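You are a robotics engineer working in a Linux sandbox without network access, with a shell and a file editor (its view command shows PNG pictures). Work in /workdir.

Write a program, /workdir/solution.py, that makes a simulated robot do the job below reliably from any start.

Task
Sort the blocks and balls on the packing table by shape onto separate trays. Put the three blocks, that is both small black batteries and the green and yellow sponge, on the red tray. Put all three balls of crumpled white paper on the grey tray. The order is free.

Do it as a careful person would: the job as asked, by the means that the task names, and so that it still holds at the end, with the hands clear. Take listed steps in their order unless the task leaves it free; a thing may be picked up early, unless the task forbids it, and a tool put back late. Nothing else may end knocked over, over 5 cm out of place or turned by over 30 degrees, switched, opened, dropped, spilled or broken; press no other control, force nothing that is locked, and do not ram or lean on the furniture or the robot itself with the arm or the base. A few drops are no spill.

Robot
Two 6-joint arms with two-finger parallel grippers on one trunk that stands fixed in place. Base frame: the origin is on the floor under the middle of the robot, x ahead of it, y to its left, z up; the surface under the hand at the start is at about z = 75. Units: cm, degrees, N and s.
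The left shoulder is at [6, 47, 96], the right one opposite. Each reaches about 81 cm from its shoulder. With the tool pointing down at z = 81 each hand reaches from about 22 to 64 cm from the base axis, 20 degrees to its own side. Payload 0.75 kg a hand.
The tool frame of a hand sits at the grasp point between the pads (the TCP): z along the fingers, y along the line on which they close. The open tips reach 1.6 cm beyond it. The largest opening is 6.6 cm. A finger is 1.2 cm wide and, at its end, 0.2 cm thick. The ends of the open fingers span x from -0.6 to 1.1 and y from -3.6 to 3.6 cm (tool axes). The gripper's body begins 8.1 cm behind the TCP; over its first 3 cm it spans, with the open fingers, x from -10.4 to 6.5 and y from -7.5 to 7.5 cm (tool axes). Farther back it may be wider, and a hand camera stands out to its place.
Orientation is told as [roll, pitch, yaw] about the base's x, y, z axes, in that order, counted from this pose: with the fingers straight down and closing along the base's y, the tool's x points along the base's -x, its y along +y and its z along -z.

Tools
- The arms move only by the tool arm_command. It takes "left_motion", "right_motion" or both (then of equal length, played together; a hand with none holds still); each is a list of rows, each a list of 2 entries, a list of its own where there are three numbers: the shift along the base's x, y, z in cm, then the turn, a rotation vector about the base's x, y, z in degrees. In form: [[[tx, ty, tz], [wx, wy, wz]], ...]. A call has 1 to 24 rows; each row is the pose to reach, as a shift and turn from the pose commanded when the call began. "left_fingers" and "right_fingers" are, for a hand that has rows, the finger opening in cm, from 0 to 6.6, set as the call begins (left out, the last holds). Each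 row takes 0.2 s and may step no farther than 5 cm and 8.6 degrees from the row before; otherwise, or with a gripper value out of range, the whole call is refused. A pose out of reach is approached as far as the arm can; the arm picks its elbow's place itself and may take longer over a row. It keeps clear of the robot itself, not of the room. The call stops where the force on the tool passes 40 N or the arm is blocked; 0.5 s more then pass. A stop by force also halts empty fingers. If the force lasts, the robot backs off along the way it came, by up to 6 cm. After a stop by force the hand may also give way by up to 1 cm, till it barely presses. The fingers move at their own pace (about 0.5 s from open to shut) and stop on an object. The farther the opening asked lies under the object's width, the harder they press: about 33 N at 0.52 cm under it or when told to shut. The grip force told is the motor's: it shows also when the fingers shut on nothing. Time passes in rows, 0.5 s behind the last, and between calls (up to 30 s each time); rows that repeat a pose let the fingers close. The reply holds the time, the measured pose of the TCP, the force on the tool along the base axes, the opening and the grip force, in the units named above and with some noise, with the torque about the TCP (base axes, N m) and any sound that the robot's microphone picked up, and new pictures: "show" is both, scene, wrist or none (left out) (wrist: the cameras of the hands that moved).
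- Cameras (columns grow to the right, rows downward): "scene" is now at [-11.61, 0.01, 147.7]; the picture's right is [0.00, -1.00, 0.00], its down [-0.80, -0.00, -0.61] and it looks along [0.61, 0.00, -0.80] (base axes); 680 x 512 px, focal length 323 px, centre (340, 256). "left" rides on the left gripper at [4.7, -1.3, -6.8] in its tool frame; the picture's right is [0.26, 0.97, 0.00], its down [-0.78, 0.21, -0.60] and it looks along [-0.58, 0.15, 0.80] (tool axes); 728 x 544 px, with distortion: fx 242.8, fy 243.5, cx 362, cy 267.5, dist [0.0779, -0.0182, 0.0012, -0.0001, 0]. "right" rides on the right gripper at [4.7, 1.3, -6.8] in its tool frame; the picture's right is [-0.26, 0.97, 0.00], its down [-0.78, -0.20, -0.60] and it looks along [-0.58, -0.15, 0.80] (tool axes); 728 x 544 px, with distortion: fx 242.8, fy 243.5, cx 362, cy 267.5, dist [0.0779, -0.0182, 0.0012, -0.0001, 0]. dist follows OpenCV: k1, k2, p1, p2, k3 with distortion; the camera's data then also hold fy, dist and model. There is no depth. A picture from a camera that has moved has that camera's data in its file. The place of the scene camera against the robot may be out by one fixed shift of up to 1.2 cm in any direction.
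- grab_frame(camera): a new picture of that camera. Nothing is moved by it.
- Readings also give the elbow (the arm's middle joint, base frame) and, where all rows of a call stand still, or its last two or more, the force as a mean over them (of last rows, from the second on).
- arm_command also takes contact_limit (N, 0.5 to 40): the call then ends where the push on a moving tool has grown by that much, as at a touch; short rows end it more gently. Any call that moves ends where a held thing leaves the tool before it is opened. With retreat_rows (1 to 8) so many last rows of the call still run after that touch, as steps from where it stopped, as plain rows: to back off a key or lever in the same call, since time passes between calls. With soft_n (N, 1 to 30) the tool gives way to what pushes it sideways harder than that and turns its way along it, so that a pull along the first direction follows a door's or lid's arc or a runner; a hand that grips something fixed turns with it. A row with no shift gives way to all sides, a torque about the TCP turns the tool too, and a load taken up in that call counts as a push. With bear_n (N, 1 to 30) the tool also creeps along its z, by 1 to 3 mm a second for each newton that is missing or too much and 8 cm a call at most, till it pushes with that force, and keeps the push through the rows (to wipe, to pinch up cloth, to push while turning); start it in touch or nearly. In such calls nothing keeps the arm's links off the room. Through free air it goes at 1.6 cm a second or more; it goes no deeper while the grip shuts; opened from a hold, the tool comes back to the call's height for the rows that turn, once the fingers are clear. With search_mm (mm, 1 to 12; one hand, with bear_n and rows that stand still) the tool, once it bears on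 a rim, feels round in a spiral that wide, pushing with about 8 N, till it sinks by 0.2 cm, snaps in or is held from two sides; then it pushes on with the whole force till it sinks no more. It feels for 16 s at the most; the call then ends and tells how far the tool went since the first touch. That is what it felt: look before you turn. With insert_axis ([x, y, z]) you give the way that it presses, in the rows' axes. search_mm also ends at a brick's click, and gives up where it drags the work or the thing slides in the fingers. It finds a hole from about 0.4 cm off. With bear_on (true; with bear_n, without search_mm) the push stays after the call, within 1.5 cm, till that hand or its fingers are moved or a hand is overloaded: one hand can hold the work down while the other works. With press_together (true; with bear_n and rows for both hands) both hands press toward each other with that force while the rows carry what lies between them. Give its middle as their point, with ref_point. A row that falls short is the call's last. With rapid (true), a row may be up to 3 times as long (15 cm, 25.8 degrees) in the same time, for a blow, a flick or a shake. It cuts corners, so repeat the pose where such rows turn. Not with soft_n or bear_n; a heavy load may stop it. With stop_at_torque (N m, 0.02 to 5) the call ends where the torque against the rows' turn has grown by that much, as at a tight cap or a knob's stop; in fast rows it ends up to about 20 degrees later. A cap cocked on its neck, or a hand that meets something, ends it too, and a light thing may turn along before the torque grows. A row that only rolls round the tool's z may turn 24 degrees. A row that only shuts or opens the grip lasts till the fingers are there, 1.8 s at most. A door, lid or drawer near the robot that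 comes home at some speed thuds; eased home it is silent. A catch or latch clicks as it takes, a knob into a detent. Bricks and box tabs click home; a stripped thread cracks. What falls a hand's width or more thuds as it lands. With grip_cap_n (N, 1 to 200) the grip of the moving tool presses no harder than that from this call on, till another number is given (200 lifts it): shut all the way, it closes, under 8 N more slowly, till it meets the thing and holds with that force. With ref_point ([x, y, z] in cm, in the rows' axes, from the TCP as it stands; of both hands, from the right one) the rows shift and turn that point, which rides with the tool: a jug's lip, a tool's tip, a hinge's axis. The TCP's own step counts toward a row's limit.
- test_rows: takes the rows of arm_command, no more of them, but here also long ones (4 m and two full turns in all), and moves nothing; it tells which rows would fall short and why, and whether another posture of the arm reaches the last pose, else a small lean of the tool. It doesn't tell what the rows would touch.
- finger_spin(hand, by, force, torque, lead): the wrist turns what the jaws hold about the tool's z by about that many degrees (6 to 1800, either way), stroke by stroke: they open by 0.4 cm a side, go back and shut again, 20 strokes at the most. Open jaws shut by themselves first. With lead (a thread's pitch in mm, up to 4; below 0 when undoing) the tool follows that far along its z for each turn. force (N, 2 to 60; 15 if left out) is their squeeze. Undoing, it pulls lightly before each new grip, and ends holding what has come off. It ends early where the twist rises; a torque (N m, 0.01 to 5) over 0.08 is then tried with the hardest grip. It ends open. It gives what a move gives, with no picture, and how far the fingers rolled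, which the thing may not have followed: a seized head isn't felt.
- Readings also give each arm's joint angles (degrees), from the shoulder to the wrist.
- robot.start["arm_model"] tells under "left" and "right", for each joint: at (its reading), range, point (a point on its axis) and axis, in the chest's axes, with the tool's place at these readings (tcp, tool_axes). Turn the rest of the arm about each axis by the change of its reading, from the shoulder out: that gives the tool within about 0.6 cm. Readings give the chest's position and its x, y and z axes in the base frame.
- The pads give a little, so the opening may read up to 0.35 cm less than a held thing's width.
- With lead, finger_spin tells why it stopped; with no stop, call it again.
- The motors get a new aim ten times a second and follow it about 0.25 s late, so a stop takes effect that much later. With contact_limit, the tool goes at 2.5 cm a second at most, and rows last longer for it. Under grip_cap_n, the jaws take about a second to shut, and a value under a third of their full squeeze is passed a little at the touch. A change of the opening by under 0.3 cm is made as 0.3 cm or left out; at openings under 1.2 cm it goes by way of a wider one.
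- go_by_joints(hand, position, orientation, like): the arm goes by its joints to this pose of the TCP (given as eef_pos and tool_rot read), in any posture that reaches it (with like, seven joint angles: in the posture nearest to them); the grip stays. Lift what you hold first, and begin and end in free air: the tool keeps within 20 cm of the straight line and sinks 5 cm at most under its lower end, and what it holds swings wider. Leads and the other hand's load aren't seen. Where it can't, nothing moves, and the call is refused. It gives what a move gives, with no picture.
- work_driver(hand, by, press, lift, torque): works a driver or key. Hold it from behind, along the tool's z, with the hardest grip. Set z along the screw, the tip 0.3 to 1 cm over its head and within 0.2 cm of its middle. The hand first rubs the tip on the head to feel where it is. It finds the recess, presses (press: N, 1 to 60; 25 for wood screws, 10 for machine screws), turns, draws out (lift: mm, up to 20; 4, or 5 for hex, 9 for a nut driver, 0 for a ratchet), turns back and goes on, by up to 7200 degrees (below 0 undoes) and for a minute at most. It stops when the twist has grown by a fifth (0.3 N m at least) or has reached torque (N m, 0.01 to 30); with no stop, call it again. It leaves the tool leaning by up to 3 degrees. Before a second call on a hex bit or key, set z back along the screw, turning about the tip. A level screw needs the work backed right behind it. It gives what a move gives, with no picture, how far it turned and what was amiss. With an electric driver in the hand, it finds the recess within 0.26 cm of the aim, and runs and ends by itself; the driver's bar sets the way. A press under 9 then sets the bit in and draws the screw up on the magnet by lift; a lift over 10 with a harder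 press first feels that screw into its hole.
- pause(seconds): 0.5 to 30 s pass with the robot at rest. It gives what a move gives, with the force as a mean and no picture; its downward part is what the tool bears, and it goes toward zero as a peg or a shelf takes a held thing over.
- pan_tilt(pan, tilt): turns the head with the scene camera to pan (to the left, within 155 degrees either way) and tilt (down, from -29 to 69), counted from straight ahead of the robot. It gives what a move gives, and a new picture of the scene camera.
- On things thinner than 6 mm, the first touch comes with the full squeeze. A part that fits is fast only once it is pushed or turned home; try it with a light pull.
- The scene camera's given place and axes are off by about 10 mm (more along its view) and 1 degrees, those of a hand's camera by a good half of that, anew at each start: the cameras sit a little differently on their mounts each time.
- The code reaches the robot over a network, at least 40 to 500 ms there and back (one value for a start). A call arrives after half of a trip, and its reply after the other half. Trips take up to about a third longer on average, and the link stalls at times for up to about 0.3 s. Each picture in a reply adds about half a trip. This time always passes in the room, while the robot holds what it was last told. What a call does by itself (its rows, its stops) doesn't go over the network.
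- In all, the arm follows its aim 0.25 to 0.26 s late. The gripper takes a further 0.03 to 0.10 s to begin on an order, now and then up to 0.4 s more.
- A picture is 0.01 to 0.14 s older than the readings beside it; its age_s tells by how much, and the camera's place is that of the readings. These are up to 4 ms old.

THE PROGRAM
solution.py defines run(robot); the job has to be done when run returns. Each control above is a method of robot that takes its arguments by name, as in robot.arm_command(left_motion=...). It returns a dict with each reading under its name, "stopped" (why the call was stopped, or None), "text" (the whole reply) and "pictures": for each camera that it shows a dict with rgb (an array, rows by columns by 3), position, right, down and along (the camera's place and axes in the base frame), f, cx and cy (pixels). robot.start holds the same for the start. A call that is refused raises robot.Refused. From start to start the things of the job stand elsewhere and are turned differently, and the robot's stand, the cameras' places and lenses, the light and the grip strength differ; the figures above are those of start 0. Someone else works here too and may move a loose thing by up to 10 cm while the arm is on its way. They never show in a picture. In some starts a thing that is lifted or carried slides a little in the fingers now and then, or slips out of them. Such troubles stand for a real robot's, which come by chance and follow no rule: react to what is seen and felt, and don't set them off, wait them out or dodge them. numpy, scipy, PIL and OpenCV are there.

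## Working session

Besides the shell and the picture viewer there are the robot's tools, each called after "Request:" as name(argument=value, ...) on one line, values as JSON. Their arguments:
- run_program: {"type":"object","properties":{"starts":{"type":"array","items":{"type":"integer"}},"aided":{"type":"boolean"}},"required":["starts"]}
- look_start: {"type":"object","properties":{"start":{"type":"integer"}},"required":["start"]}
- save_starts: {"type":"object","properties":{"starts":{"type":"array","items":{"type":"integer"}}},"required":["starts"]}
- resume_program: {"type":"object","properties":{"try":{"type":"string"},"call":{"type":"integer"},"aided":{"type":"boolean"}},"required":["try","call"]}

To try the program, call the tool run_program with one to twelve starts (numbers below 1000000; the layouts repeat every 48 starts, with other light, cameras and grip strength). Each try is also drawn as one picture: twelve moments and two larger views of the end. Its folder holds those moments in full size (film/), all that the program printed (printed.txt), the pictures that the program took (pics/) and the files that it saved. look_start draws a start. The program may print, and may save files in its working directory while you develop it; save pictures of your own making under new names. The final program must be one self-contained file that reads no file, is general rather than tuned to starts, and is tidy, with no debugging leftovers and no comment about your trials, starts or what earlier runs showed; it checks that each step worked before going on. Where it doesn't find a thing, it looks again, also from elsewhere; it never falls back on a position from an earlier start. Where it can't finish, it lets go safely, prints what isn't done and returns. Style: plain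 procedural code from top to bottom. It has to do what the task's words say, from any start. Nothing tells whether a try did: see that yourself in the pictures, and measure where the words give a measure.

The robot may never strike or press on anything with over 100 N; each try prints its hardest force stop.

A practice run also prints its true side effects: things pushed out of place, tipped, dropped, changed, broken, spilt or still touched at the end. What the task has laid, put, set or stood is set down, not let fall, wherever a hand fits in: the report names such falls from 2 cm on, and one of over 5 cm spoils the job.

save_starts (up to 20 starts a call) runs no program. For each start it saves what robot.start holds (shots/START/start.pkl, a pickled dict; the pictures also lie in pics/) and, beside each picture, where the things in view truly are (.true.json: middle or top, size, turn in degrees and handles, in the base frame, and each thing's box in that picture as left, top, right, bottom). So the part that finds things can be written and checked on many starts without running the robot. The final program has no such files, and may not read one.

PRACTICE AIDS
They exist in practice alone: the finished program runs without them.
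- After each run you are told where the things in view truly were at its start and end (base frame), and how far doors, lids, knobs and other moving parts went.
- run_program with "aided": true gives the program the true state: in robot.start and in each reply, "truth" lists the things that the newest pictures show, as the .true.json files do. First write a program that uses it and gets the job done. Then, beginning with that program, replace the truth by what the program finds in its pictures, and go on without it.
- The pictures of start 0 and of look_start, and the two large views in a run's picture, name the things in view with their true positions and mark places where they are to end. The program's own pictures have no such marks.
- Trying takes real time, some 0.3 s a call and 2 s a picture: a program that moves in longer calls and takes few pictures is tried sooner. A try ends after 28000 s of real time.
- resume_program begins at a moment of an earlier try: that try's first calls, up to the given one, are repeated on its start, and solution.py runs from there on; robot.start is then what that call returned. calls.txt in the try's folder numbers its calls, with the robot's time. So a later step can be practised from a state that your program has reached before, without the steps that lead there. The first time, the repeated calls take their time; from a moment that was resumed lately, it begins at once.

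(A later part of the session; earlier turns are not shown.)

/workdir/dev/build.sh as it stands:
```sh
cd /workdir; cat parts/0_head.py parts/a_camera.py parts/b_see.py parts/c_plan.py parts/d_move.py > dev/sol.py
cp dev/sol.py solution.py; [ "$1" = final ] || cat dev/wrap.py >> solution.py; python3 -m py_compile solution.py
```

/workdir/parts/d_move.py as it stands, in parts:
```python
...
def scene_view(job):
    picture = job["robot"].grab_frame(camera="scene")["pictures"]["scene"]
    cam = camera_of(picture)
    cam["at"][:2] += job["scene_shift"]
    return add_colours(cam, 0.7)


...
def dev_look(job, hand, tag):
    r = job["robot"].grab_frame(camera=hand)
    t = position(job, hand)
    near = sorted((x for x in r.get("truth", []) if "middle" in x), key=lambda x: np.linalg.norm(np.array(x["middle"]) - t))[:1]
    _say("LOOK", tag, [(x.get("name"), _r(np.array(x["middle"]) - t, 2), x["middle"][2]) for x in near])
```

```bash
cd /workdir; sed -i 's/"middle" in x/"centre" in x/; s/x\["middle"\]/x["centre"]/g' parts/d_move.py; sed -i 's/x\["centre"\]\[2\]) for x in near/x.get("foot_top_z"), x.get("tilt")) for x in near/' parts/d_move.py; nproc; sh dev/build.sh; (for i in 0 1 2 3; do python3 dev/t4.py $(seq $i 4 47) > /tmp/p$i.txt & done; wait); cat /tmp/p?.txt | sort -n | cut -c1-220
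```

```text
2
0 balL 0>0 c0.2 g1.9 | balL 2>10 c0.7 g1.9 | lonL 18>22 c2.1 g1.9 | batR 20>24 c3.1 g2.1 | batL 20>26 c4.7 g2.1 | spoR 20>24 c10.5 g0.7 16s
1 balL 2>8 c0.4 g1.9 | batR 10>12 c0.7 g3.2 | spoR 6>6 c1.1 g2.3 | batR -6>0 c3.0 g2.1 | balL 22>26 c3.4 g1.9 | lonL 22>28 c3.8 g2.2 17s
2 balL -2>0 c0.3 g2.5 | balL 4>14 c0.5 g2.2 | lonL 12>14 c0.9 g2.1 | batR 22>22 c2.8 g2.0 | spoR 20>26 c3.3 g3.3 | batR 0>4 c5.0 g1.7 19s
3 spoR 4>6 c0.2 g2.3 | balL 2>8 c0.3 g1.9 | batR 20>16 c2.0 g3.6 | balL 24>26 c3.5 g1.9 | lonL 22>28 c4.1 g2.2 | batR 0>0 c4.2 g2.1 16s
4 balL 0>0 c0.3 g1.9 | balL 2>10 c0.8 g1.9 | batR 20>24 c3.2 g2.1 | batL 20>26 c4.5 g2.1 | lonL 18>22 c9.3 g1.9 | spoR 20>24 c10.6 g0.7 15s
5 balL 2>6 c0.1 g2.6 | balL 14>20 c1.3 g3.3 | batR 6>12 c1.4 g1.8 | batR 20>24 c3.6 g1.8 | spoR 22>32 c7.1 g1.7 | lonL -10>0 c20.0 g2.0 15s
6 balL 0>0 c0.0 g2.6 | batR 4>4 c0.6 g2.4 | lonL 16>14 c1.5 g2.6 | batR 16>20 c1.9 g2.1 | balL 30>12 c2.7 g2.2 | spoR 20>26 c3.6 g1.9 15s
7 spoR 0>0 c0.2 g2.2 | batR 6>6 c0.3 g2.6 | balL 2>8 c0.4 g1.9 | balL 10>26 c2.7 g1.9 | batR 22>18 c3.3 g2.1 | lonL 18>26 c3.7 g1.7 16s
8 balL 0>2 c0.1 g3.3 | balL 0>0 c0.2 g2.5 | lonL 2>2 c0.3 g2.1 | batR 0>0 c0.6 g1.8 | spoR 10>16 c1.2 g2.4 | batL 12>16 c2.0 g2.0 20s
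9 balL 0>2 c0.3 g1.9 | lonL 12>14 c1.2 g1.8 | balL 6>22 c1.5 g2.3 | batR 8>12 c1.5 g2.1 | batR 4>12 c3.4 g2.5 | spoR 0>0 c6.2 g1.5 18s
10 balL 0>0 c0.3 g1.9 | balL 2>10 c0.7 g1.9 | lonL 18>22 c2.3 g1.9 | spoR 26>32 c7.0 g2.2 | batL 22>28 c9.6 g1.7 | batL 30>34 c10.8 g1.8 15s
11 batR 0>0 c0.1 g2.8 | balL 0>2 c0.2 g1.9 | spoR 12>16 c1.1 g2.3 | lonL 10>14 c1.2 g1.8 | balL 12>22 c1.6 g2.3 | batL* 0>0 c0.4 g8.5 | batR 16>20 c1.8 g2.0 18s
12 balL 0>2 c0.0 g3.3 | spoR 0>0 c0.1 g2.2 | balL 0>0 c0.1 g2.5 | lonL 2>2 c0.3 g2.1 | batR 18>18 c1.9 g2.1 | batL 8>16 c2.0 g1.9 17s
13 balL 0>0 c0.0 g2.5 | balL 4>14 c0.5 g2.2 | lonL 12>14 c1.0 g2.1 | spoR 0>0 c2.3 g1.5 | batR 10>20 c2.4 g2.1 | batL 20>24 c3.3 g2.0 18s
14 spoR 0>0 c0.0 g2.3 | balL 0>2 c0.3 g1.9 | batR 4>4 c0.3 g2.4 | balL 12>22 c1.6 g2.3 | lonL 12>14 c1.6 g1.8 | batR 28>22 c3.6 g2.2 15s
15 balL 2>10 c1.7 g1.8 | batR 16>20 c2.9 g1.7 | lonL 20>24 c3.0 g1.7 | balL 6>30 c3.4 g2.1 | batR 24>28 c3.9 g3.7 | spoR 4>4 c3.9 g1.5 14s
16 balL 0>0 c0.0 g2.5 | batR 0>0 c0.1 g2.8 | balL 4>16 c0.9 g2.2 | spoR 12>16 c1.1 g2.3 | lonL 20>22 c3.6 g2.2 | batL* -2>0 c0.2 g8.5 | batR 16>20 c1.8 g2.0 19s
17 balL 2>8 c0.4 g1.9 | spoR 0>6 c0.4 g2.3 | batR 10>12 c0.8 g3.2 | balL 6>26 c2.5 g1.9 | lonL 22>28 c3.8 g2.2 | batR -10>0 c35.5 g2.1 15s
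18 balL 0>0 c0.0 g2.5 | balL 2>2 c0.6 g2.2 | lonL -6>0 c0.7 g2.0 | batR -4>0 c0.8 g1.8 | spoR 12>16 c1.1 g2.4 | batL 14>16 c1.7 g2.0 22s
19 balL 0>0 c0.0 g2.5 | balL 4>14 c0.5 g2.2 | lonL 12>14 c0.9 g2.1 | spoR 0>0 c2.1 g1.5 | batR 24>24 c2.9 g2.1 | batR 8>18 c15.8 g1.7 17s
20 balL 0>0 c0.0 g2.5 | balL 4>14 c0.7 g2.2 | lonL 12>14 c0.8 g2.1 | spoR 0>0 c2.2 g1.5 | batR 16>20 c2.6 g2.1 | batL 20>24 c3.2 g2.0 19s
21 balL 0>0 c0.1 g2.5 | balL 2>8 c0.2 g2.2 | spoR 0>0 c2.1 g1.5 | batL 20>24 c3.4 g2.0 | lonL 22>18 c4.2 g2.4 | batR 24>22 c5.0 g2.1 17s
22 batR 0>0 c0.1 g2.8 | balL 0>2 c0.3 g1.9 | spoR 12>16 c1.1 g2.3 | balL 8>22 c1.6 g2.3 | lonL 10>14 c1.7 g1.8 | batL* 0>0 c0.4 g8.5 | batR 16>20 c1.8 g2.0 19s
23 balL 0>0 c0.1 g2.5 | batR 0>0 c0.3 g2.8 | balL 8>16 c0.9 g2.2 | spoR 12>16 c1.3 g2.3 | batR 18>20 c2.2 g2.0 | lonL 18>22 c2.3 g2.2 17s
24 batR 2>0 c0.3 g2.8 | spoR 4>4 c0.3 g2.2 | balL 2>8 c0.3 g1.9 | batR 16>14 c2.0 g2.2 | balL 10>26 c2.5 g1.9 | lonL 22>28 c3.7 g2.2 18s
25 balL 0>0 c0.2 g1.9 | balL 2>10 c0.7 g1.9 | lonL 18>22 c2.3 g1.9 | spoR 26>32 c7.2 g2.2 | batL 16>28 c9.7 g1.7 | batL 28>34 c10.7 g1.8 16s
26 balL 0>6 c0.2 g2.6 | balL 4>20 c1.1 g3.3 | batR -2>4 c1.5 g1.8 | spoR 18>26 c3.8 g1.8 | lonL 0>0 c6.2 g2.0 | batL* 0>0 c4.2 g8.5 | batR 18>22 c2.4 g2.0 18s
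27 balL 2>10 c1.7 g1.8 | spoR 0>0 c2.1 g1.5 | batR 14>22 c2.6 g1.9 | lonL 20>24 c3.0 g1.7 | balL 10>30 c3.4 g2.1 | batL* -4>0 c10.2 g8.5 | batR 20>26 c3.0 g2.1 16s
28 batR 0>0 c0.1 g2.8 | spoR 2>4 c0.2 g2.2 | balL 2>8 c0.3 g2.5 | batR 12>14 c0.8 g2.2 | balL 14>28 c2.9 g2.2 | lonR 36>32 c24.2 g1.8 16s
29 balL -6>2 c0.5 g1.9 | batR 4>0 c1.0 g2.8 | lonL 12>14 c1.2 g1.8 | spoR 12>16 c1.2 g2.3 | balL 8>22 c1.5 g2.3 | batR 18>20 c3.3 g2.0 16s
30 balL 0>0 c0.2 g1.9 | balL 2>10 c0.8 g1.9 | lonL 14>22 c2.3 g1.9 | spoR 18>32 c7.6 g2.2 | batL 22>28 c9.3 g1.7 | batL 28>34 c10.6 g1.8 15s
31 balL 0>0 c0.0 g2.5 | balL 4>14 c0.5 g2.2 | lonL 10>14 c0.8 g2.1 | batR 18>22 c2.5 g2.0 | spoR 20>26 c3.2 g3.3 | batR 0>4 c14.2 g1.7 18s
32 balL 6>8 c0.3 g2.5 | lonL 4>6 c0.3 g2.4 | spoR 4>6 c0.5 g2.3 | balL 0>0 c0.6 g1.9 | batR 8>10 c0.7 g2.1 | batR 0>0 c4.1 g2.1 17s
33 batR 0>0 c0.2 g2.8 | spoR 4>4 c0.2 g2.2 | lonL 4>6 c0.2 g2.4 | balL 0>0 c0.0 g2.2 | balL 16>12 c1.2 g2.2 | batR 6>8 c51.1 g2.0 17s
34 batR 0>2 c0.4 g2.1 | balL 2>8 c0.5 g1.9 | batR -4>0 c0.6 g2.1 | spoR 12>14 c0.8 g2.2 | balL 10>26 c2.6 g1.9 | lonL 22>28 c3.9 g2.2 15s
35 balL 0>2 c0.2 g1.9 | balL 6>22 c1.4 g2.3 | spoR 4>16 c1.9 g2.3 | batR 18>20 c2.1 g3.2 | batL* 0>0 c0.2 g8.5 | batR 0>0 c0.1 g2.1 | lonR* 36>24 c16.9 g8.9 | lonL 12>14 c1.2 g1.8 17s
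36 spoR 4>6 c0.2 g2.3 | balL 2>8 c0.3 g1.9 | batR 10>12 c0.8 g3.2 | batR -2>0 c1.0 g2.1 | balL 6>26 c2.5 g1.9 | lonL 22>28 c3.7 g2.2 15s
37 batR 0>0 c0.0 g2.6 | spoR 0>0 c0.2 g2.5 | balL 2>8 c0.3 g1.9 | batR 16>12 c1.2 g2.2 | balL 6>26 c2.5 g1.9 | lonL 22>28 c3.8 g2.2 17s
38 balL 2>10 c1.6 g1.8 | lonL 20>24 c3.1 g1.7 | balL 6>30 c3.4 g2.1 | batR 20>28 c4.6 g2.8 | batR 14>18 c2.2 g2.5 | spoR 22>28 c8.7 g1.0 13s
39 balL 2>10 c1.6 g1.8 | spoR 0>0 c2.1 g1.5 | batR 18>22 c2.5 g1.9 | lonL 20>24 c3.0 g1.7 | batR 26>26 c3.4 g2.1 | balL 16>30 c3.6 g2.1 14s
40 batR 0>0 c0.1 g2.1 | balL 2>8 c0.2 g2.5 | lonL 4>6 c0.3 g2.4 | balL 0>0 c0.6 g1.9 | spoR -6>0 c1.0 g2.2 | batL* 0>0 c32.5 g5.5 | batR 4>4 c0.1 g2.2 19s
41 batR 0>0 c0.3 g2.8 | spoR 4>4 c0.4 g2.2 | balL 2>8 c0.4 g1.9 | balL 22>26 c3.3 g1.9 | lonL 22>28 c3.7 g2.2 | batL* 0>0 c11.8 g8.5 | batR 12>14 c0.8 g2.2 18s
42 spoR 2>2 c0.2 g3.2 | batR 0>0 c0.2 g2.7 | balL 2>8 c0.4 g1.9 | balL 12>26 c2.7 g1.9 | batR -10>0 c3.3 g2.0 | lonL 22>28 c3.7 g2.2 15s
43 balL 0>2 c0.2 g1.9 | lonL 12>14 c1.2 g1.8 | spoR 12>16 c1.3 g2.3 | balL 10>22 c1.4 g2.3 | batR 22>20 c2.2 g3.2 | batR -10>0 c13.8 g2.1 17s
44 balL 2>10 c1.7 g1.8 | batR 16>20 c1.9 g2.7 | spoR 0>0 c2.3 g1.5 | lonL 14>24 c3.3 g1.7 | balL 32>30 c5.1 g2.1 | batR 24>26 c5.4 g2.1 8s
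45 balL 2>6 c0.2 g2.6 | balL 4>20 c1.0 g3.3 | spoR 0>0 c2.1 g1.5 | batR 20>24 c2.7 g2.1 | lonL -10>0 c7.3 g2.0 | batL* 0>0 c0.1 g8.5 | batR 14>18 c2.1 g1.9 13s
46 balL 2>10 c1.6 g1.8 | batR 16>20 c1.9 g2.0 | spoR 0>0 c2.2 g1.5 | batR 20>24 c2.4 g2.1 | lonL 20>24 c3.1 g1.7 | balL 14>30 c3.5 g2.1 14s
47 balL 2>10 c1.7 g1.8 | spoR 0>0 c2.1 g1.5 | batR 14>22 c2.6 g1.9 | lonL 20>24 c3.0 g1.7 | batR 20>26 c3.1 g2.1 | balL 6>30 c3.4 g2.1 14s
```

Request:
run_program(starts=[2,4,5,6], aided=true)

```text
start 2: the program ran to its end; ended at 378 s after 223 calls; force stops 0; side effects: sponge tipped; picture: runs/008_start2/film.png
truly, at the start (base frame, cm): printer battery middle [25.5, -15.3, 76.5], turned -175.0 degrees; red tray top [60.0, -5.0, 75.3], turned -90.0 degrees; printer battery middle [32.6, 9.0, 76.5], turned -63.0 degrees; sponge middle [26.5, -31.1, 76.6]; crumpled wrapper middle [30.5, 19.3, 77.0], turned -99.0 degrees; grey tray top [58.0, 16.5, 75.4], turned -90.0 degrees; paper ball middle [25.2, -2.9, 77.2], turned -121.0 degrees; paper ball middle [37.0, 29.1, 77.2], turned -17.0 degrees; green pass sticker middle [50.0, 30.1, 75.1], turned -90.0 degrees; green pass sticker middle [55.0, 30.5, 75.1], turned -80.0 degrees; sticker sheet middle [55.0, 30.5, 75.0], turned -86.0 degrees; parcel scale tare button middle [48.8, 44.0, 76.9], slid to -0.0 (shut 0.0, open 0.2); grey tray middle [58.0, 16.5, 76.5], turned -90.0 degrees; green pass sticker middle [60.0, 30.8, 75.1], turned -70.0 degrees; mailer box left flap middle [60.7, -20.4, 80.8], turned to 180.1 degrees (shut 0.0, open 180.0); red tray middle [60.0, -5.0, 77.5], turned -90.0 degrees
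truly, at the end (base frame, cm): printer battery middle [56.3, -7.1, 76.9], turned 124.0 degrees; red tray top [58.2, -5.1, 75.3], turned -91.0 degrees; printer battery middle [48.0, -0.1, 76.9], turned -41.0 degrees; sponge middle [50.7, -12.7, 79.7]; crumpled wrapper middle [54.3, 12.7, 77.4], turned -34.0 degrees; grey tray top [57.7, 17.2, 75.3], turned -91.0 degrees; paper ball middle [51.7, 21.2, 77.6], turned -168.0 degrees; paper ball middle [61.1, 20.9, 77.7], turned -46.0 degrees; mailer box right flap middle [61.7, -47.4, 82.6], turned to 152.1 degrees (shut 0.0, open 180.0); parcel scale middle [59.5, 51.5, 75.9], turned -90.0 degrees; green pass sticker middle [50.2, 31.3, 75.1], turned -95.0 degrees; long wrapped lamp middle [61.8, -41.2, 77.4], turned -88.0 degrees; long wrapped lamp middle [61.1, -36.5, 77.4], turned -88.0 degrees; green pass sticker middle [55.2, 31.2, 75.1], turned -85.0 degrees; sticker sheet middle [55.2, 31.2, 75.0], turned -91.0 degrees; short wrapped lamp middle [59.3, -32.3, 77.4], turned -88.0 degrees
truly, parts that move: parcel scale tare button slides from 0 (shut) to 2 (open) mm: -0 at the start, -0 to -0 on the way, -0 at the end; mailer box left flap turns from 0 (shut) to 180 (open) degrees: 180.1 at the start, 180.1 to 180.1 on the way, 180.1 at the end; mailer box right flap turns from 0 (shut) to 180 (open) degrees: 152 at the start, 152 to 152.1 on the way, 152.1 at the end; mailer box lid turns from 0 (shut) to 180 (open) degrees: 180.4 at the start, 180.4 to 180.4 on the way, 180.4 at the end

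start 4: the program ran to its end; ended at 362 s after 248 calls; force stops 0; side effects: sponge tipped; picture: runs/008_start4/film.png
truly, at the start (base frame, cm): printer battery middle [33.8, -16.2, 76.5], turned 10.0 degrees; red tray top [65.0, 0.0, 75.3], turned -90.0 degrees; printer battery middle [40.9, 8.3, 76.5], turned -11.0 degrees; sponge middle [39.7, -31.2, 76.6]; crumpled wrapper middle [46.5, 24.8, 77.0], turned -94.0 degrees; grey tray top [63.0, 21.5, 75.4], turned -90.0 degrees; paper ball middle [28.8, 3.3, 77.2], turned -174.0 degrees; paper ball middle [43.5, 46.2, 77.2], turned -78.0 degrees; mailer box left flap middle [65.7, -15.4, 80.8], turned to 180.1 degrees (shut 0.0, open 180.0); green pass sticker middle [55.0, 35.1, 75.1], turned -90.0 degrees; red tray middle [65.0, 0.0, 77.5], turned -90.0 degrees; grey tray middle [63.0, 21.5, 76.5], turned -90.0 degrees; green pass sticker middle [60.0, 35.5, 75.1], turned -80.0 degrees; sticker sheet middle [60.0, 35.5, 75.0], turned -86.0 degrees; long wrapped lamp middle [65.6, -22.3, 77.4], turned -89.0 degrees; short wrapped lamp middle [64.3, -27.3, 77.4], turned -88.0 degrees
truly, at the end (base frame, cm): printer battery middle [54.5, -6.6, 76.9], turned -90.0 degrees; red tray top [64.4, 0.4, 75.3], turned -90.0 degrees; printer battery middle [54.6, 4.3, 76.9], turned -136.0 degrees; sponge middle [54.9, -6.3, 81.7]; crumpled wrapper middle [56.8, 18.7, 77.4], turned -41.0 degrees; grey tray top [62.9, 22.1, 75.4], turned -90.0 degrees; paper ball middle [57.8, 26.9, 77.7], turned 162.0 degrees; paper ball middle [65.3, 22.6, 77.7], turned -124.0 degrees; green pass sticker middle [55.0, 35.1, 75.1], turned -90.0 degrees; mailer box right flap middle [66.7, -42.4,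 82.6], turned to 152.0 degrees (shut 0.0, open 180.0); parcel scale middle [64.5, 56.5, 75.9], turned -90.0 degrees; green pass sticker middle [60.0, 35.5, 75.1], turned -80.0 degrees; sticker sheet middle [60.0, 35.5, 75.0], turned -86.0 degrees
truly, parts that move: mailer box left flap turns from 0 (shut) to 180 (open) degrees: 180.1 at the start, 180.1 to 180.1 on the way, 180.1 at the end; mailer box right flap turns from 0 (shut) to 180 (open) degrees: 152 at the start, 152 to 152 on the way, 152 at the end; parcel scale tare button slides from 0 (shut) to 2 (open) mm: -0 at the start, -0 to -0 on the way, -0 at the end

start 5: the program ran to its end; ended at 474 s after 371 calls; force stops 0; side effects: sponge tipped; picture: runs/008_start5/film.png
truly, at the start (base frame, cm): printer battery middle [28.1, -17.7, 76.5], turned 13.0 degrees; red tray top [64.3, -6.7, 75.3], turned -93.0 degrees; printer battery middle [27.6, 5.6, 76.5], turned -34.0 degrees; sponge middle [35.9, -31.1, 76.6]; crumpled wrapper middle [23.9, 20.0, 77.0], turned -66.0 degrees; grey tray top [58.0, 16.5, 75.4], turned -90.0 degrees; paper ball middle [38.4, -4.0, 77.2], turned -89.0 degrees; paper ball middle [40.3, 25.8, 77.2], turned 162.0 degrees; mailer box left flap middle [60.7, -20.4, 80.8], turned to 180.1 degrees (shut 0.0, open 180.0); green pass sticker middle [50.0, 30.1, 75.1], turned -90.0 degrees; grey tray middle [58.0, 16.5, 76.5], turned -90.0 degrees; green pass sticker middle [55.0, 30.5, 75.1], turned -80.0 degrees; sticker sheet middle [55.0, 30.5, 75.0], turned -86.0 degrees; red tray middle [64.3, -6.7, 77.5], turned -93.0 degrees; long wrapped lamp middle [60.6, -27.3, 77.4], turned -89.0 degrees; short wrapped lamp middle [59.3, -32.3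, 77.4], turned -88.0 degrees
truly, at the end (base frame, cm): printer battery middle [54.7, -2.4, 76.9], turned -47.0 degrees; red tray top [64.2, -6.8, 75.3], turned -93.0 degrees; printer battery middle [53.8, -11.6, 76.9], turned -91.0 degrees; sponge middle [64.4, -7.0, 78.7]; crumpled wrapper middle [23.9, 20.0, 77.0], turned -66.0 degrees; grey tray top [57.2, 17.7, 75.4], turned -89.0 degrees; paper ball middle [62.0, 20.8, 77.7], turned -62.0 degrees; paper ball middle [53.6, 11.2, 77.7], turned 168.0 degrees; mailer box right flap middle [61.7, -47.4, 82.6], turned to 152.0 degrees (shut 0.0, open 180.0); parcel scale middle [59.5, 51.5, 75.9], turned -90.0 degrees; green pass sticker middle [50.0, 30.1, 75.1], turned -90.0 degrees; long wrapped lamp middle [61.8, -41.2, 77.4], turned -88.0 degrees; green pass sticker middle [55.0, 30.5, 75.1], turned -80.0 degrees; sticker sheet middle [55.0, 30.5, 75.0], turned -86.0 degrees; long wrapped lamp middle [61.1, -36.5, 77.4], turned -88.0 degrees; short wrapped lamp middle [59.3, -32.3, 77.4], turned -88.0 degrees
truly, parts that move: mailer box left flap turns from 0 (shut) to 180 (open) degrees: 180.1 at the start, 180.1 to 180.1 on the way, 180.1 at the end; mailer box right flap turns from 0 (shut) to 180 (open) degrees: 152 at the start, 152 to 152 on the way, 152 at the end; parcel scale tare button slides from 0 (shut) to 2 (open) mm: -0 at the start, -0 to -0 on the way, -0 at the end; mailer box lid turns from 0 (shut) to 180 (open) degrees: 180.4 at the start, 180.4 to 180.4 on the way, 180.4 at the end

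start 6: the program ran to its end; ended at 543 s after 349 calls; force stops 0; side effects: sponge tipped; picture: runs/008_start6/film.png
truly, at the start (base frame, cm): printer battery middle [29.8, -8.2, 76.5], turned -108.0 degrees; red tray top [64.6, -13.0, 75.3], turned -93.0 degrees; printer battery middle [28.7, 6.7, 76.5], turned -41.0 degrees; sponge middle [26.9, -39.9, 76.6]; crumpled wrapper middle [22.6, 18.0, 77.0], turned 24.0 degrees; grey tray top [53.0, 11.5, 75.4], turned -90.0 degrees; paper ball middle [42.0, -9.1, 77.2], turned 169.0 degrees; paper ball middle [34.8, 30.3, 77.2], turned 121.0 degrees; green pass sticker middle [45.0, 25.1, 75.1], turned -90.0 degrees; green pass sticker middle [50.0, 25.5, 75.1], turned -80.0 degrees; sticker sheet middle [50.0, 25.5, 75.0], turned -86.0 degrees; green pass sticker middle [55.0, 25.8, 75.1], turned -70.0 degrees; grey tray middle [53.0, 11.5, 76.5], turned -90.0 degrees; parcel scale tare button middle [43.8, 39.0, 76.9], slid to -0.0 (shut 0.0, open 0.2); marker pen middle [66.0, 27.0, 75.9], turned -70.0 degrees; mailer box left flap middle [55.7, -25.4, 80.8], turned to 180.1 degrees (shut 0.0, open 180.0)
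truly, at the end (base frame, cm): printer battery middle [63.1, -8.7, 76.9], turned -61.0 degrees; printer battery middle [54.6, -6.4, 76.9], turned -43.0 degrees; sponge middle [63.7, -9.2, 81.7]; crumpled wrapper middle [45.7, 15.8, 77.4], turned 126.0 degrees; grey tray top [52.4, 11.7, 75.4], turned -91.0 degrees; paper ball middle [46.5, 8.0, 77.7], turned 180.0 degrees; paper ball middle [54.6, 15.6, 77.7], turned 84.0 degrees; mailer box right flap middle [56.7, -52.4, 82.6], turned to 152.0 degrees (shut 0.0, open 180.0); parcel scale middle [54.5, 46.5, 75.9], turned -90.0 degrees; long wrapped lamp middle [56.8, -46.2, 77.4], turned -88.0 degrees; long wrapped lamp middle [56.1, -41.5, 77.4], turned -88.0 degrees; short wrapped lamp middle [54.3, -37.3, 77.4], turned -88.0 degrees; mailer box middle [55.9, -39.2, 78.0], turned -88.0 degrees; long wrapped lamp middle [55.6, -32.3, 77.4], turned -89.0 degrees; green pass sticker middle [45.0, 25.1, 75.1], turned -90.0 degrees; blue bin middle [59.9, -73.2, 81.5], turned -96.0 degrees
truly, parts that move: parcel scale tare button slides from 0 (shut) to 2 (open) mm: -0 at the start, -0 to -0 on the way, -0 at the end; mailer box left flap turns from 0 (shut) to 180 (open) degrees: 180.1 at the start, 180.1 to 180.1 on the way, 180.1 at the end; mailer box right flap turns from 0 (shut) to 180 (open) degrees: 152 at the start, 152 to 152 on the way, 152 at the end; mailer box lid turns from 0 (shut) to 180 (open) degrees: 180.4 at the start, 180.4 to 180.4 on the way, 180.4 at the end
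```

```bash
cd /workdir; for s in 2 4 5 6; do echo == $s; grep -E '^(PLAN|LOOK down|TAKE|SET_DOWN|ALIGN)' runs/008_start$s/trace.txt | cut -c1-150 | grep -v '^TAKE 7' | grep -v 'SET_DOWN True'; done
```

```text
== 2
ALIGN_SCENE (True, [-0.91, -3.02], [0.53, -0.64])
PLAN ball[25.34, -4.56]y16 6.0x5.1 b-6.1 h0.00 left via=None cost 0.2 grip [346.0, 0.0] put [51.6, 20.5] [-60.2, 0.0]
LOOK down [('paper ball', [-0.01, 0.52, 0.07], [75.4, 80.1], 2)]
PLAN ball[36.54, 27.89]y34 5.9x4.9 b-6.2 h0.00 left via=None cost 0.6 grip [364.0, 4.0] put [60.0, 19.9] [-14.4, 14.0]
LOOK down [('paper ball', [-0.72, 0.39, 0.68], [74.5, 81.5], 24)]
PLAN long ball[30.02, 17.73]y83 9.1x5.5 b-2.9 h0.00 left via=None cost 0.6 grip [263.0, 8.0] put [53.7, 12.1] [-30.5, 10.0]
LOOK down [('crumpled wrapper', [-0.32, 0.61, -0.23], [75.2, 79.5], 2)]
PLAN battery[31.9, 7.46]y30 8.1x4.3 b3.0 h0.00 right via=None cost 1.8 grip [29.5, 18.0] put [49.3, -1.6] [46.4, 20.0]
LOOK down [('printer battery', [0.54, 0.8, -0.62], [75.4, 78.4], 0)]
PLAN sponge[27.28, -32.14]y-80 9.3x6.4 b5.3 h0.00 right via=None cost 2.3 grip [99.5, 2.0] put [45.4, -10.1] [1.8, 0.0]
LOOK down [('sponge', [1.42, 0.2, 2.5], None, None)]
PLAN battery[25.75, -16.64]y-82 7.5x5.0 b4.2 h0.00 right via=None cost 4.8 grip [98.0, 20.0] put [56.2, -8.0] [31.6, 22.0]
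LOOK down [('printer battery', [0.7, 0.64, -0.85], [75.4, 78.4], 0)]
== 4
ALIGN_SCENE (True, [2.69, -2.03], [-0.05, 0.06])
PLAN ball[31.22, 3.3]y0 5.5x4.8 b-3.9 h0.00 left via=None cost 0.3 grip [330.0, 0.0] put [57.9, 26.7] [-59.9, 2.0]
LOOK down [('paper ball', [0.01, -0.49, 0.31], [75.4, 79.9], 0)]
PLAN ball[45.91, 45.47]y45 6.0x4.7 b-4.8 h0.00 left via=None cost 1.7 grip [375.0, 6.0] put [64.9, 22.4] [-30.0, 24.0]
PLAN ball[43.17, 46.2]y45 5.0x4.7 b-5.1 h0.00 left via=None cost 1.7 grip [375.0, 6.0] put [64.9, 22.4] [-30.0, 24.0]
LOOK down [('paper ball', [0.03, -0.2, -0.18], [75.0, 80.5], 9)]
PLAN long ball[48.91, 24.3]y-90 8.9x6.8 b-2.7 h0.00 left via=None cost 3.3 grip [-90.0, 8.0] put [57.3, 17.5] [-45.1, 10.0]
PLAN long ball[46.36, 24.98]y77 8.4x5.3 b-2.5 h0.00 left via=None cost 1.9 grip [77.0, 8.0] put [57.3, 17.5] [-45.1, 10.0]
PLAN battery[42.46, 8.11]y75 7.2x5.5 b3.1 h0.00 left via=None cost 5.6 grip [75.0, 8.0] put [54.8, 4.8] [-45.8, 24.0]
LOOK down [('printer battery', [0.37, -0.82, -0.6], [75.4, 78.4], 0)]
PLAN battery[35.64, -15.9]y-75 7.5x5.7 b2.1 h0.00 right via=None cost 5.6 grip [105.0, 24.0] put [54.1, -3.9] [-0.5, 30.0]
LOOK down [('printer battery', [1.38, 0.17, -0.82], [75.4, 78.7], 3)]
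PLAN long ball[48.98, 24.12]y70 9.1x6.6 b-2.7 h0.00 left via=None cost 7.0 grip [249.5, 0.0] put [57.3, 18.0] [-44.9, 10.0]
PLAN long ball[46.48, 25.17]y88 8.2x5.1 b-2.0 h0.00 left via=None cost 3.0 grip [268.0, 8.0] put [57.3, 18.0] [-44.9, 10.0]
LOOK down [('crumpled wrapper', [-0.15, -0.03, 0.37], [75.4, 79.5], 1)]
PLAN sponge[41.69, -30.42]y-53 9.4x6.3 b4.9 h0.00 right via=None cost 10.4 grip [-53.0, 24.0] put [54.1, -3.9] [-0.9, 30.0]
LOOK down [('sponge', [1.32, -0.09, 1.31], None, None)]
== 5
ALIGN_SCENE (True, [3.09, 0.57], [-0.03, 0.09])
PLAN long ball[26.62, 19.29]y-50 8.7x5.9 b-2.6 h0.00 left via=None cost 0.2 grip [-50.5, -2.0] put [54.6, 20.2] [-1.9, 0.0]
PLAN ball[42.97, 24.66]y26 6.1x4.9 b-3.6 h0.00 left via=None cost 0.7 grip [356.5, 2.0] put [53.6, 11.1] [-61.9, 12.0]
PLAN ball[40.72, 26.67]y-72 5.0x4.7 b-3.5 h0.00 left via=None cost 0.6 grip [-56.5, 2.0] put [53.6, 11.1] [-61.9, 12.0]
LOOK down [('paper ball', [0.48, -0.32, 0.23], [74.8, 80.8], 12)]
PLAN long ball[26.55, 19.16]y-64 8.6x5.9 b-2.7 h0.00 left via=None cost 1.2 grip [-63.5, -6.0] put [53.2, 20.2] [-46.6, 0.0]
PLAN battery[30.05, 5.14]y56 7.2x4.2 b4.3 h0.00 right via=None cost 1.3 grip [56.5, 12.0] put [53.1, -10.7] [85.9, 16.0]
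PLAN ball[40.55, -4.42]y0 6.1x5.0 b-4.7 h0.00 left via=None cost 1.9 grip [315.0, 18.0] put [62.9, 19.2] [-16.6, 22.0]
LOOK down [('paper ball', [-0.34, 0.57, 0.14], [75.1, 80.5], 10)]
PLAN long ball[26.52, 19.16]y-68 8.6x5.9 b-2.7 h0.00 left via=None cost 1.1 grip [-68.0, -8.0] put [53.7, 20.7] [-31.2, 0.0]
PLAN battery[29.98, 5.17]y55 7.2x4.3 b4.1 h0.00 right via=None cost 1.5 grip [55.0, 12.0] put [53.1, -11.4] [86.0, 14.0]
PLAN battery[27.26, 5.18]y56 7.2x4.0 b10.4 h0.00 right via=None cost 2.0 grip [56.5, 4.0] put [53.1, -11.4] [-4.0, 12.0]
LOOK down [('printer battery', [0.62, 0.25, -0.75], [75.4, 78.4], 0)]
PLAN long ball[26.55, 19.16]y-64 8.6x5.9 b-2.8 h0.00 left via=None cost 0.8 grip [-63.5, -6.0] put [53.7, 20.8] [-31.5, 0.0]
PLAN long ball[24.55, 21.57]y-60 9.8x5.1 b-1.1 h0.03 left via=None cost 3.8 grip [-60.0, -10.0] put [53.7, 20.8] [-31.5, 0.0]
PLAN battery[30.27, -17.34]y-76 7.2x4.7 b3.5 h0.00 right via=None cost 4.1 grip [104.0, 20.0] put [54.4, -3.1] [41.0, 26.0]
LOOK down [('printer battery', [0.41, 0.83, -0.85], [75.4, 78.4], 0)]
PLAN long ball[26.45, 19.11]y-64 8.6x6.1 b-2.9 h0.00 left via=None cost 1.0 grip [-63.5, -8.0] put [53.7, 20.7] [-31.4, 0.0]
PLAN long ball[24.75, 21.32]y-61 9.0x5.1 b-1.0 h0.00 left via=None cost 3.2 grip [-61.0, -10.0] put [53.7, 20.7] [-31.4, 0.0]
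PLAN sponge[37.55, -30.24]y-24 9.0x6.3 b4.6 h0.00 right via=None cost 7.4 grip [-24.0, 26.0] put [62.3, -8.5] [26.0, 32.0]
PLAN sponge[34.92, -31.13]y-24 9.0x6.3 b6.4 h0.00 right via=None cost 7.4 grip [-24.0, 24.0] put [62.3, -8.5] [26.0, 32.0]
LOOK down [('red tray', [1.75, 1.85, 0.07], [75.0, 80.0], 0)]
PLAN long ball[26.6, 19.19]y-64 8.6x5.8 b-2.6 h0.00 left via=None cost 0.7 grip [-63.5, -6.0] put [53.7, 20.7] [-31.4, 0.0]
PLAN long ball[24.6, 21.45]y-58 9.4x5.2 b-0.2 h0.04 left via=None cost 3.5 grip [-57.5, -10.0] put [53.7, 20.7] [-31.4, 0.0]
TAKE None
PLAN long ball[26.5, 19.14]y-64 8.6x6.0 b-2.9 h0.00 left via=None cost 0.9 grip [-63.5, -8.0] put [53.7, 20.7] [-31.3, 0.0]
PLAN long ball[24.46, 21.62]y-61 9.8x5.2 b-1.4 h0.04 left via=None cost 4.3 grip [-61.0, -10.0] put [53.7, 20.7] [-31.3, 0.0]
PLAN long ball[26.53, 19.09]y-64 8.5x5.8 b-2.3 h0.00 left via=None cost 0.9 grip [-63.5, -6.0] put [53.7, 20.6] [-31.2, 0.0]
PLAN long ball[24.66, 21.41]y-59 9.3x5.1 b-0.3 h0.04 left via=None cost 3.4 grip [-59.0, -10.0] put [53.7, 20.6] [-31.2, 0.0]
PLAN long ball[26.65, 19.34]y-45 8.7x5.8 b-2.3 h0.00 left via=None cost 0.0 grip [-45.0, 0.0] put [53.7, 20.7] [-31.5, 0.0]
PLAN long ball[24.65, 21.08]y-64 9.0x5.0 b-0.8 h0.00 left via=None cost 3.6 grip [-63.5, -10.0] put [53.7, 20.7] [-31.5, 0.0]
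TAKE None
PLAN long ball[26.45, 19.11]y-64 8.6x6.1 b-2.9 h0.00 left via=None cost 1.0 grip [-63.5, -8.0] put [53.7, 20.7] [-31.4, 0.0]
PLAN long ball[24.47, 21.53]y-62 9.7x5.3 b-1.4 h0.03 left via=None cost 4.2 grip [-61.5, -10.0] put [53.7, 20.7] [-31.4, 0.0]
TAKE None
== 6
ALIGN_SCENE (True, [0.7, 2.94], [-0.4, -1.69])
PLAN ball[35.21, 31.68]y45 6.3x5.1 b-6.8 h0.00 left via=None cost 0.2 grip [360.0, 2.0] put [55.1, 17.1] [-45.0, 6.0]
LOOK down [('paper ball', [-0.19, 0.1, 0.12], [74.9, 80.7], 14)]
PLAN ball[23.31, 19.65]y29 7.4x5.1 b-4.2 h0.00 left via=None cost 0.4 grip [359.0, -8.0] put [46.5, 16.4] [-46.2, 0.0]
PLAN battery[28.68, 7.79]y50 7.4x4.4 b4.4 h0.00 right via=None cost 1.7 grip [49.5, 16.0] put [54.7, -7.9] [40.5, 20.0]
LOOK down [('printer battery', [0.35, 1.04, -0.49], [75.4, 81.9], 32)]
PLAN ball[23.29, 19.65]y30 7.4x5.1 b-4.2 h0.00 left via=None cost 0.4 grip [359.5, -8.0] put [46.6, 16.4] [-16.3, 0.0]
PLAN ball[42.25, -8.29]y-22 6.8x5.1 b-5.5 h0.00 left via=None cost 2.4 grip [308.0, 30.0] put [48.5, 8.7] [-46.3, 6.0]
LOOK down [('paper ball', [-0.75, 0.67, 0.1], [74.9, 80.8], 11)]
PLAN ball[23.29, 19.65]y30 7.4x5.1 b-3.9 h0.00 left via=None cost 0.3 grip [359.5, -8.0] put [46.3, 16.7] [-32.7, 0.0]
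PLAN battery[29.7, -7.15]y-18 7.5x4.5 b3.7 h0.00 right via=None cost 3.8 grip [-18.5, 22.0] put [62.8, -13.4] [24.6, 28.0]
PLAN battery[32.68, -9.39]y-21 8.9x3.5 b3.5 h0.00 right via=None cost 3.8 grip [-21.0, 22.0] put [62.8, -13.4] [24.6, 28.0]
LOOK down [('red tray', [1.19, -0.64, -0.49], [75.0, 80.0], 0)]
PLAN ball[23.31, 19.47]y27 7.1x4.9 b-3.0 h0.00 left via=None cost 0.3 grip [357.0, -8.0] put [46.3, 16.7] [-32.4, 0.0]
PLAN sponge[26.88, -39.3]y-78 9.7x6.6 b5.4 h0.00 right via=None cost 10.0 grip [101.5, 24.0] put [63.0, -13.1] [24.5, 30.0]
LOOK down [('sponge', [1.0, 1.01, 1.38], None, None)]
PLAN ball[23.22, 19.6]y29 7.2x5.1 b-3.6 h0.00 left via=None cost 0.3 grip [359.0, -8.0] put [46.3, 16.7] [-32.5, 0.0]
PLAN battery[22.49, 17.8]y20 7.9x5.1 b1.0 h0.00 left via=left cost 1.3 grip [200.5, 14.0] put [28.5, -6.0] [-120.0, 10.0]
PLAN long ball[22.13, 17.81]y34 9.2x5.0 b-0.8 h0.00 left via=left cost 4.7 grip [213.5, 20.0] put [33.0, -4.5] [-60.0, 8.0]
PLAN ball[23.29, 19.65]y30 7.4x5.1 b-4.1 h0.00 left via=None cost 0.3 grip [359.5, -8.0] put [46.3, 16.7] [-32.5, 0.0]
PLAN battery[22.38, 17.93]y31 8.1x5.1 b0.1 h0.00 left via=left cost 2.8 grip [211.0, 20.0] put [28.5, -7.5] [-120.0, 16.0]
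PLAN long ball[21.66, 17.61]y32 10.4x5.4 b-1.6 h0.00 left via=left cost 6.4 grip [212.5, 24.0] put [33.0, -4.5] [-60.0, 8.0]
PLAN ball[23.41, 19.52]y27 7.4x4.9 b-3.5 h0.00 left via=None cost 0.3 grip [357.0, -8.0] put [46.3, 16.7] [-32.6, 0.0]
PLAN battery[22.43, 17.84]y28 8.1x5.0 b0.7 h0.00 left via=left cost 2.2 grip [207.5, 20.0] put [28.5, -7.5] [-120.0, 16.0]
PLAN long ball[22.28, 17.84]y32 9.1x5.1 b-0.9 h0.00 left via=left cost 3.8 grip [212.0, 20.0] put [33.0, -4.5] [-60.0, 8.0]
PLAN ball[23.41, 19.52]y27 7.4x4.9 b-3.5 h0.00 left via=None cost 0.3 grip [357.0, -8.0] put [46.2, 16.7] [-32.5, 0.0]
PLAN battery[22.49, 17.83]y16 7.9x5.3 b1.4 h0.00 left via=left cost 1.1 grip [196.0, 10.0] put [28.5, -6.0] [-120.0, 10.0]
PLAN long ball[22.2, 17.95]y35 9.0x5.1 b-1.2 h0.00 left via=left cost 4.8 grip [215.0, 20.0] put [33.0, -4.5] [-60.0, 8.0]
LOOK down [('crumpled wrapper', [-0.32, 0.39, -0.31], [74.8, 79.4], 3)]
PLAN long ball[32.45, -4.69]y-72 9.4x6.0 b-3.4 h0.00 left via=None cost 1.2 grip [-71.5, 6.0] put [46.3, 17.4] [-47.5, 0.0]
LOOK down [('crumpled wrapper', [-0.3, 0.24, -0.42], [75.4, 79.4], 0)]
```

View /workdir/runs/008_start5/film.png

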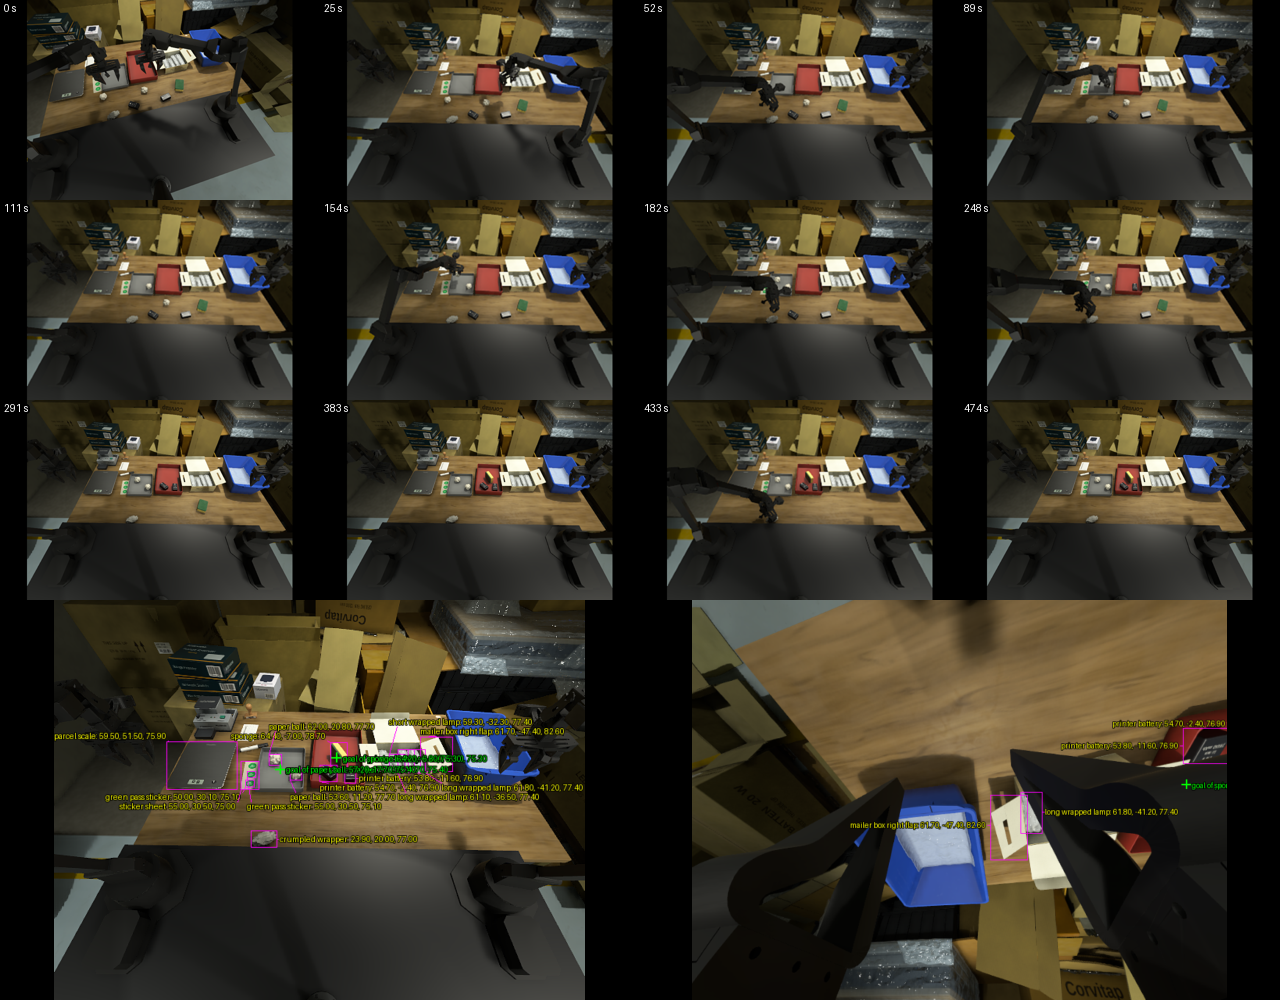

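```bash
cd /workdir; cat > dev/pics.py <<'E'
"""pics.py out cols scale run:idx ...   montage of logged pictures"""
import sys,pickle,cv2,numpy as np,glob
out,cols,sc=sys.argv[1],int(sys.argv[2]),float(sys.argv[3]); ims=[]; C={}
for a in sys.argv[4:]:
    r,ii=a.split(':')
    if r not in C: C[r]=pickle.load(open(f'runs/{r}/log.pkl','rb'))
    for i in ii.split(','):
        p=list(C[r][int(i)][2]['pictures'].values())[0]; im=cv2.imdecode(p['png'],1)[...,::-1]
        im=(255*(im/255.)**0.7).astype(np.uint8); im=cv2.resize(im,(int(728*sc),int(544*sc)),interpolation=cv2.INTER_AREA)
        cv2.putText(im,f'{r}:{i}',(3,12),0,0.4,(0,255,255),1); ims.append(im)
while len(ims)%cols: ims.append(0*ims[0])
cv2.imwrite(out,np.vstack([np.hstack(ims[i:i+cols]) for i in range(0,len(ims),cols)]))
E
for s in 2 4 5 6; do echo == $s; grep -m2 SURVEY runs/008_start$s/trace.txt | cut -c1-420; awk '/^PLAN sponge/{f=1} f&&/grab_frame|grip_cap|SIGHT|HOME_IN/{print} /SET_DOWN/{f=0}' runs/008_start$s/trace.txt | cut -c1-170; done
```

```text
== 2
SURVEY ({'red': [60.8, -2.2, 1.4], 'grey': [57.9, 19.4, -0.0]}, 13, ['sponge[28.19, -29.17]y-80 9.3x6.3 b5.2 h0.00', 'ball[26.28, -1.54]y16 6.1x5.1 b-6.2 h0.00', 'battery[26.61, -13.67]y-84 7.4x5.1 b3.3 h0.00', 'long ball[30.94, 20.72]y80 9.1x5.5 b-3.1 h0.00', 'battery[32.85, 10.42]y26 8.0x4.3 b2.4 h0.00', 'ball[37.49, 30.85]y34 6.1x4.9 b-6.9 h0.00'])
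SURVEY ({'red': [59.9, -5.2, 1.3], 'grey': [57.1, 16.3, -0.2]}, 12, ['sponge[27.28, -32.16]y-80 9.3x6.4 b5.2 h0.00', 'ball[25.34, -4.56]y16 6.0x5.1 b-6.1 h0.00', 'battery[25.83, -16.63]y-78 7.6x5.1 b3.2 h0.00', 'long ball[30.01, 17.73]y80 9.2x5.5 b-2.9 h0.00', 'battery[31.9, 7.52]y30 8.0x4.3 b2.5 h0.00', 'ball[36.55, 27.89]y45 6.0x4.9 b-6.2 h0.00'])
  #162 grab_frame {'camera': 'right'}
SIGHT sponge[26.43, -30.96]y-86 9.6x6.6 b10.4 h0.00
  #164 grab_frame {'camera': 'right'}
SIGHT sponge[26.49, -31.14]y-86 9.3x6.4 b10.4 h0.00
HOME_IN ([26.51, -31.14, 77.5], [94.0, 2.0, 3.6])
  #169 r 6 [0.0, 0.0, 0.0] {'grip_cap_n': 7, 'right_fingers': 0.0} -> [26.16, -31.4, 77.2] F [-3.0, 1.0, 2.0] w 2.48 5.0  
  #172 grab_frame {'camera': 'right'}
  #174 grab_frame {'camera': 'right'}
  #186 grab_frame {'camera': 'right'}
== 4
SURVEY ({'red': [62.5, 2.0, -1.0], 'grey': [60.7, 23.7, 0.1]}, 12, ['sponge[39.02, -28.42]y-53 9.3x6.3 b4.5 h0.00', 'ball[28.6, 5.3]y0 5.8x4.8 b-4.7 h0.00', 'battery[32.91, -13.9]y-76 7.3x5.6 b2.3 h0.00', 'battery[39.72, 10.11]y78 7.1x5.4 b3.6 h0.00', 'ball[43.22, 47.53]y45 6.1x4.7 b-5.4 h0.00', 'long ball[46.29, 26.3]y-90 8.9x6.6 b-2.5 h0.00'])
SURVEY ({'red': [65.2, -0.0, -1.0], 'grey': [63.4, 21.8, 0.1]}, 12, ['sponge[41.68, -30.43]y-53 9.3x6.2 b4.9 h0.00', 'ball[31.22, 3.3]y0 5.5x4.8 b-3.9 h0.00', 'battery[35.5, -15.89]y-80 7.4x5.6 b2.0 h0.00', 'battery[42.45, 8.11]y78 7.1x5.4 b3.7 h0.00', 'ball[45.97, 45.53]y45 6.1x4.7 b-5.3 h0.00', 'long ball[49.11, 24.06]y69 9.1x6.8 b-3.1 h0.00'])
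  #218 grab_frame {'camera': 'right'}
SIGHT sponge[39.5, -31.32]y-50 9.4x6.4 b5.7 h0.00
  #220 grab_frame {'camera': 'right'}
SIGHT sponge[39.45, -31.14]y-50 9.2x6.2 b5.2 h0.00
HOME_IN ([39.47, -31.12, 77.5], [-50.0, 24.0, 3.9])
  #229 r 6 [0.0, 0.0, 0.0] {'grip_cap_n': 7, 'right_fingers': 0.0} -> [39.56, -31.25, 77.29] F [-5.0, -5.0, 3.0] w 2.48 4.7  
  #232 grab_frame {'camera': 'right'}
  #234 grab_frame {'camera': 'right'}
  #242 grab_frame {'camera': 'right'}
== 5
SURVEY ({'red': [61.5, -7.6, -4.2], 'grey': [56.1, 15.2, -1.5]}, 12, ['sponge[34.47, -30.83]y-24 9.0x6.3 b4.5 h0.00', 'long ball[23.43, 18.54]y-64 8.7x6.0 b-2.8 h0.00', 'battery[26.93, 4.59]y58 7.2x4.3 b4.0 h0.00', 'battery[27.13, -17.95]y-78 7.3x4.7 b3.5 h0.00', 'ball[37.3, -4.92]y0 6.1x5.0 b-4.7 h0.00', 'ball[39.89, 24.06]y26 5.9x4.8 b-3.0 h0.00'])
SURVEY ({'red': [64.6, -7.0, -4.2], 'grey': [59.2, 15.9, -1.9]}, 12, ['sponge[37.57, -30.25]y-24 8.9x6.3 b4.5 h0.00', 'long ball[26.62, 19.29]y-50 8.7x5.9 b-2.6 h0.00', 'battery[30.02, 5.15]y56 7.2x4.3 b4.4 h0.00', 'battery[30.15, -17.34]y-78 7.3x4.7 b3.3 h0.00', 'ball[40.42, -4.42]y0 5.8x5.0 b-4.3 h0.00', 'ball[42.97, 24.66]y26 6.1x4.9 b-3.6 h0.00'])
  #214 grab_frame {'camera': 'right'}
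SIGHT sponge[34.92, -31.13]y-24 9.0x6.3 b6.4 h0.00
HOME_IN None
  #220 grab_frame {'camera': 'right'}
SIGHT sponge[34.84, -31.2]y-24 9.0x6.2 b6.5 h0.00
  #223 grab_frame {'camera': 'right'}
SIGHT sponge[34.67, -31.09]y-25 8.1x6.1 b5.2 h0.00
HOME_IN ([34.67, -31.08, 77.5], [-25.0, 24.0, 3.9])
  #228 r 6 [0.0, 0.0, 0.0] {'grip_cap_n': 7, 'right_fingers': 0.0} -> [34.94, -31.29, 77.27] F [-0.0, -1.0, 4.0] w 2.47 5.2  
  #231 grab_frame {'camera': 'right'}
  #233 grab_frame {'camera': 'right'}
  #243 grab_frame {'camera': 'right'}
== 6
SURVEY ({'red': [64.2, -14.9, -4.4], 'grey': [52.3, 9.9, -0.6]}, 12, ['sponge[26.14, -42.22]y-78 9.7x6.6 b5.2 h0.00', 'ball[22.76, 16.52]y20 7.2x5.1 b-3.5 h0.00', 'battery[27.97, 4.94]y50 7.4x4.5 b4.4 h0.00', 'battery[29.04, -10.14]y-18 7.5x4.4 b3.4 h0.00', 'ball[34.52, 28.75]y45 6.1x5.1 b-6.0 h0.00', 'ball[41.56, -11.27]y-26 6.9x5.0 b-5.5 h0.00'])
SURVEY ({'red': [64.9, -11.9, -4.4], 'grey': [52.9, 12.9, -0.0]}, 12, ['sponge[26.85, -39.28]y-78 9.7x6.6 b4.9 h0.00', 'ball[23.31, 19.47]y27 7.1x4.9 b-3.4 h0.00', 'battery[28.61, 7.87]y48 7.3x4.4 b4.3 h0.00', 'battery[29.69, -7.19]y-18 7.5x4.4 b3.1 h0.00', 'ball[35.21, 31.68]y45 6.3x5.1 b-6.8 h0.00', 'ball[42.21, -8.35]y-26 6.8x5.0 b-5.6 h0.00'])
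  #191 grab_frame {'camera': 'right'}
SIGHT sponge[27.6, -39.1]y-85 10.1x6.7 b9.7 h0.00
  #193 grab_frame {'camera': 'right'}
SIGHT sponge[27.4, -40.24]y-86 8.9x6.5 b8.6 h0.03
HOME_IN ([27.3, -40.25, 77.5], [94.5, 24.0, 3.9])
  #200 r 6 [0.0, 0.0, 0.0] {'grip_cap_n': 7, 'right_fingers': 0.0} -> [26.94, -40.12, 77.41] F [-2.0, 0.0, 5.0] w 2.7 4.2  
  #203 grab_frame {'camera': 'right'}
  #205 grab_frame {'camera': 'right'}
  #212 grab_frame {'camera': 'right'}
```

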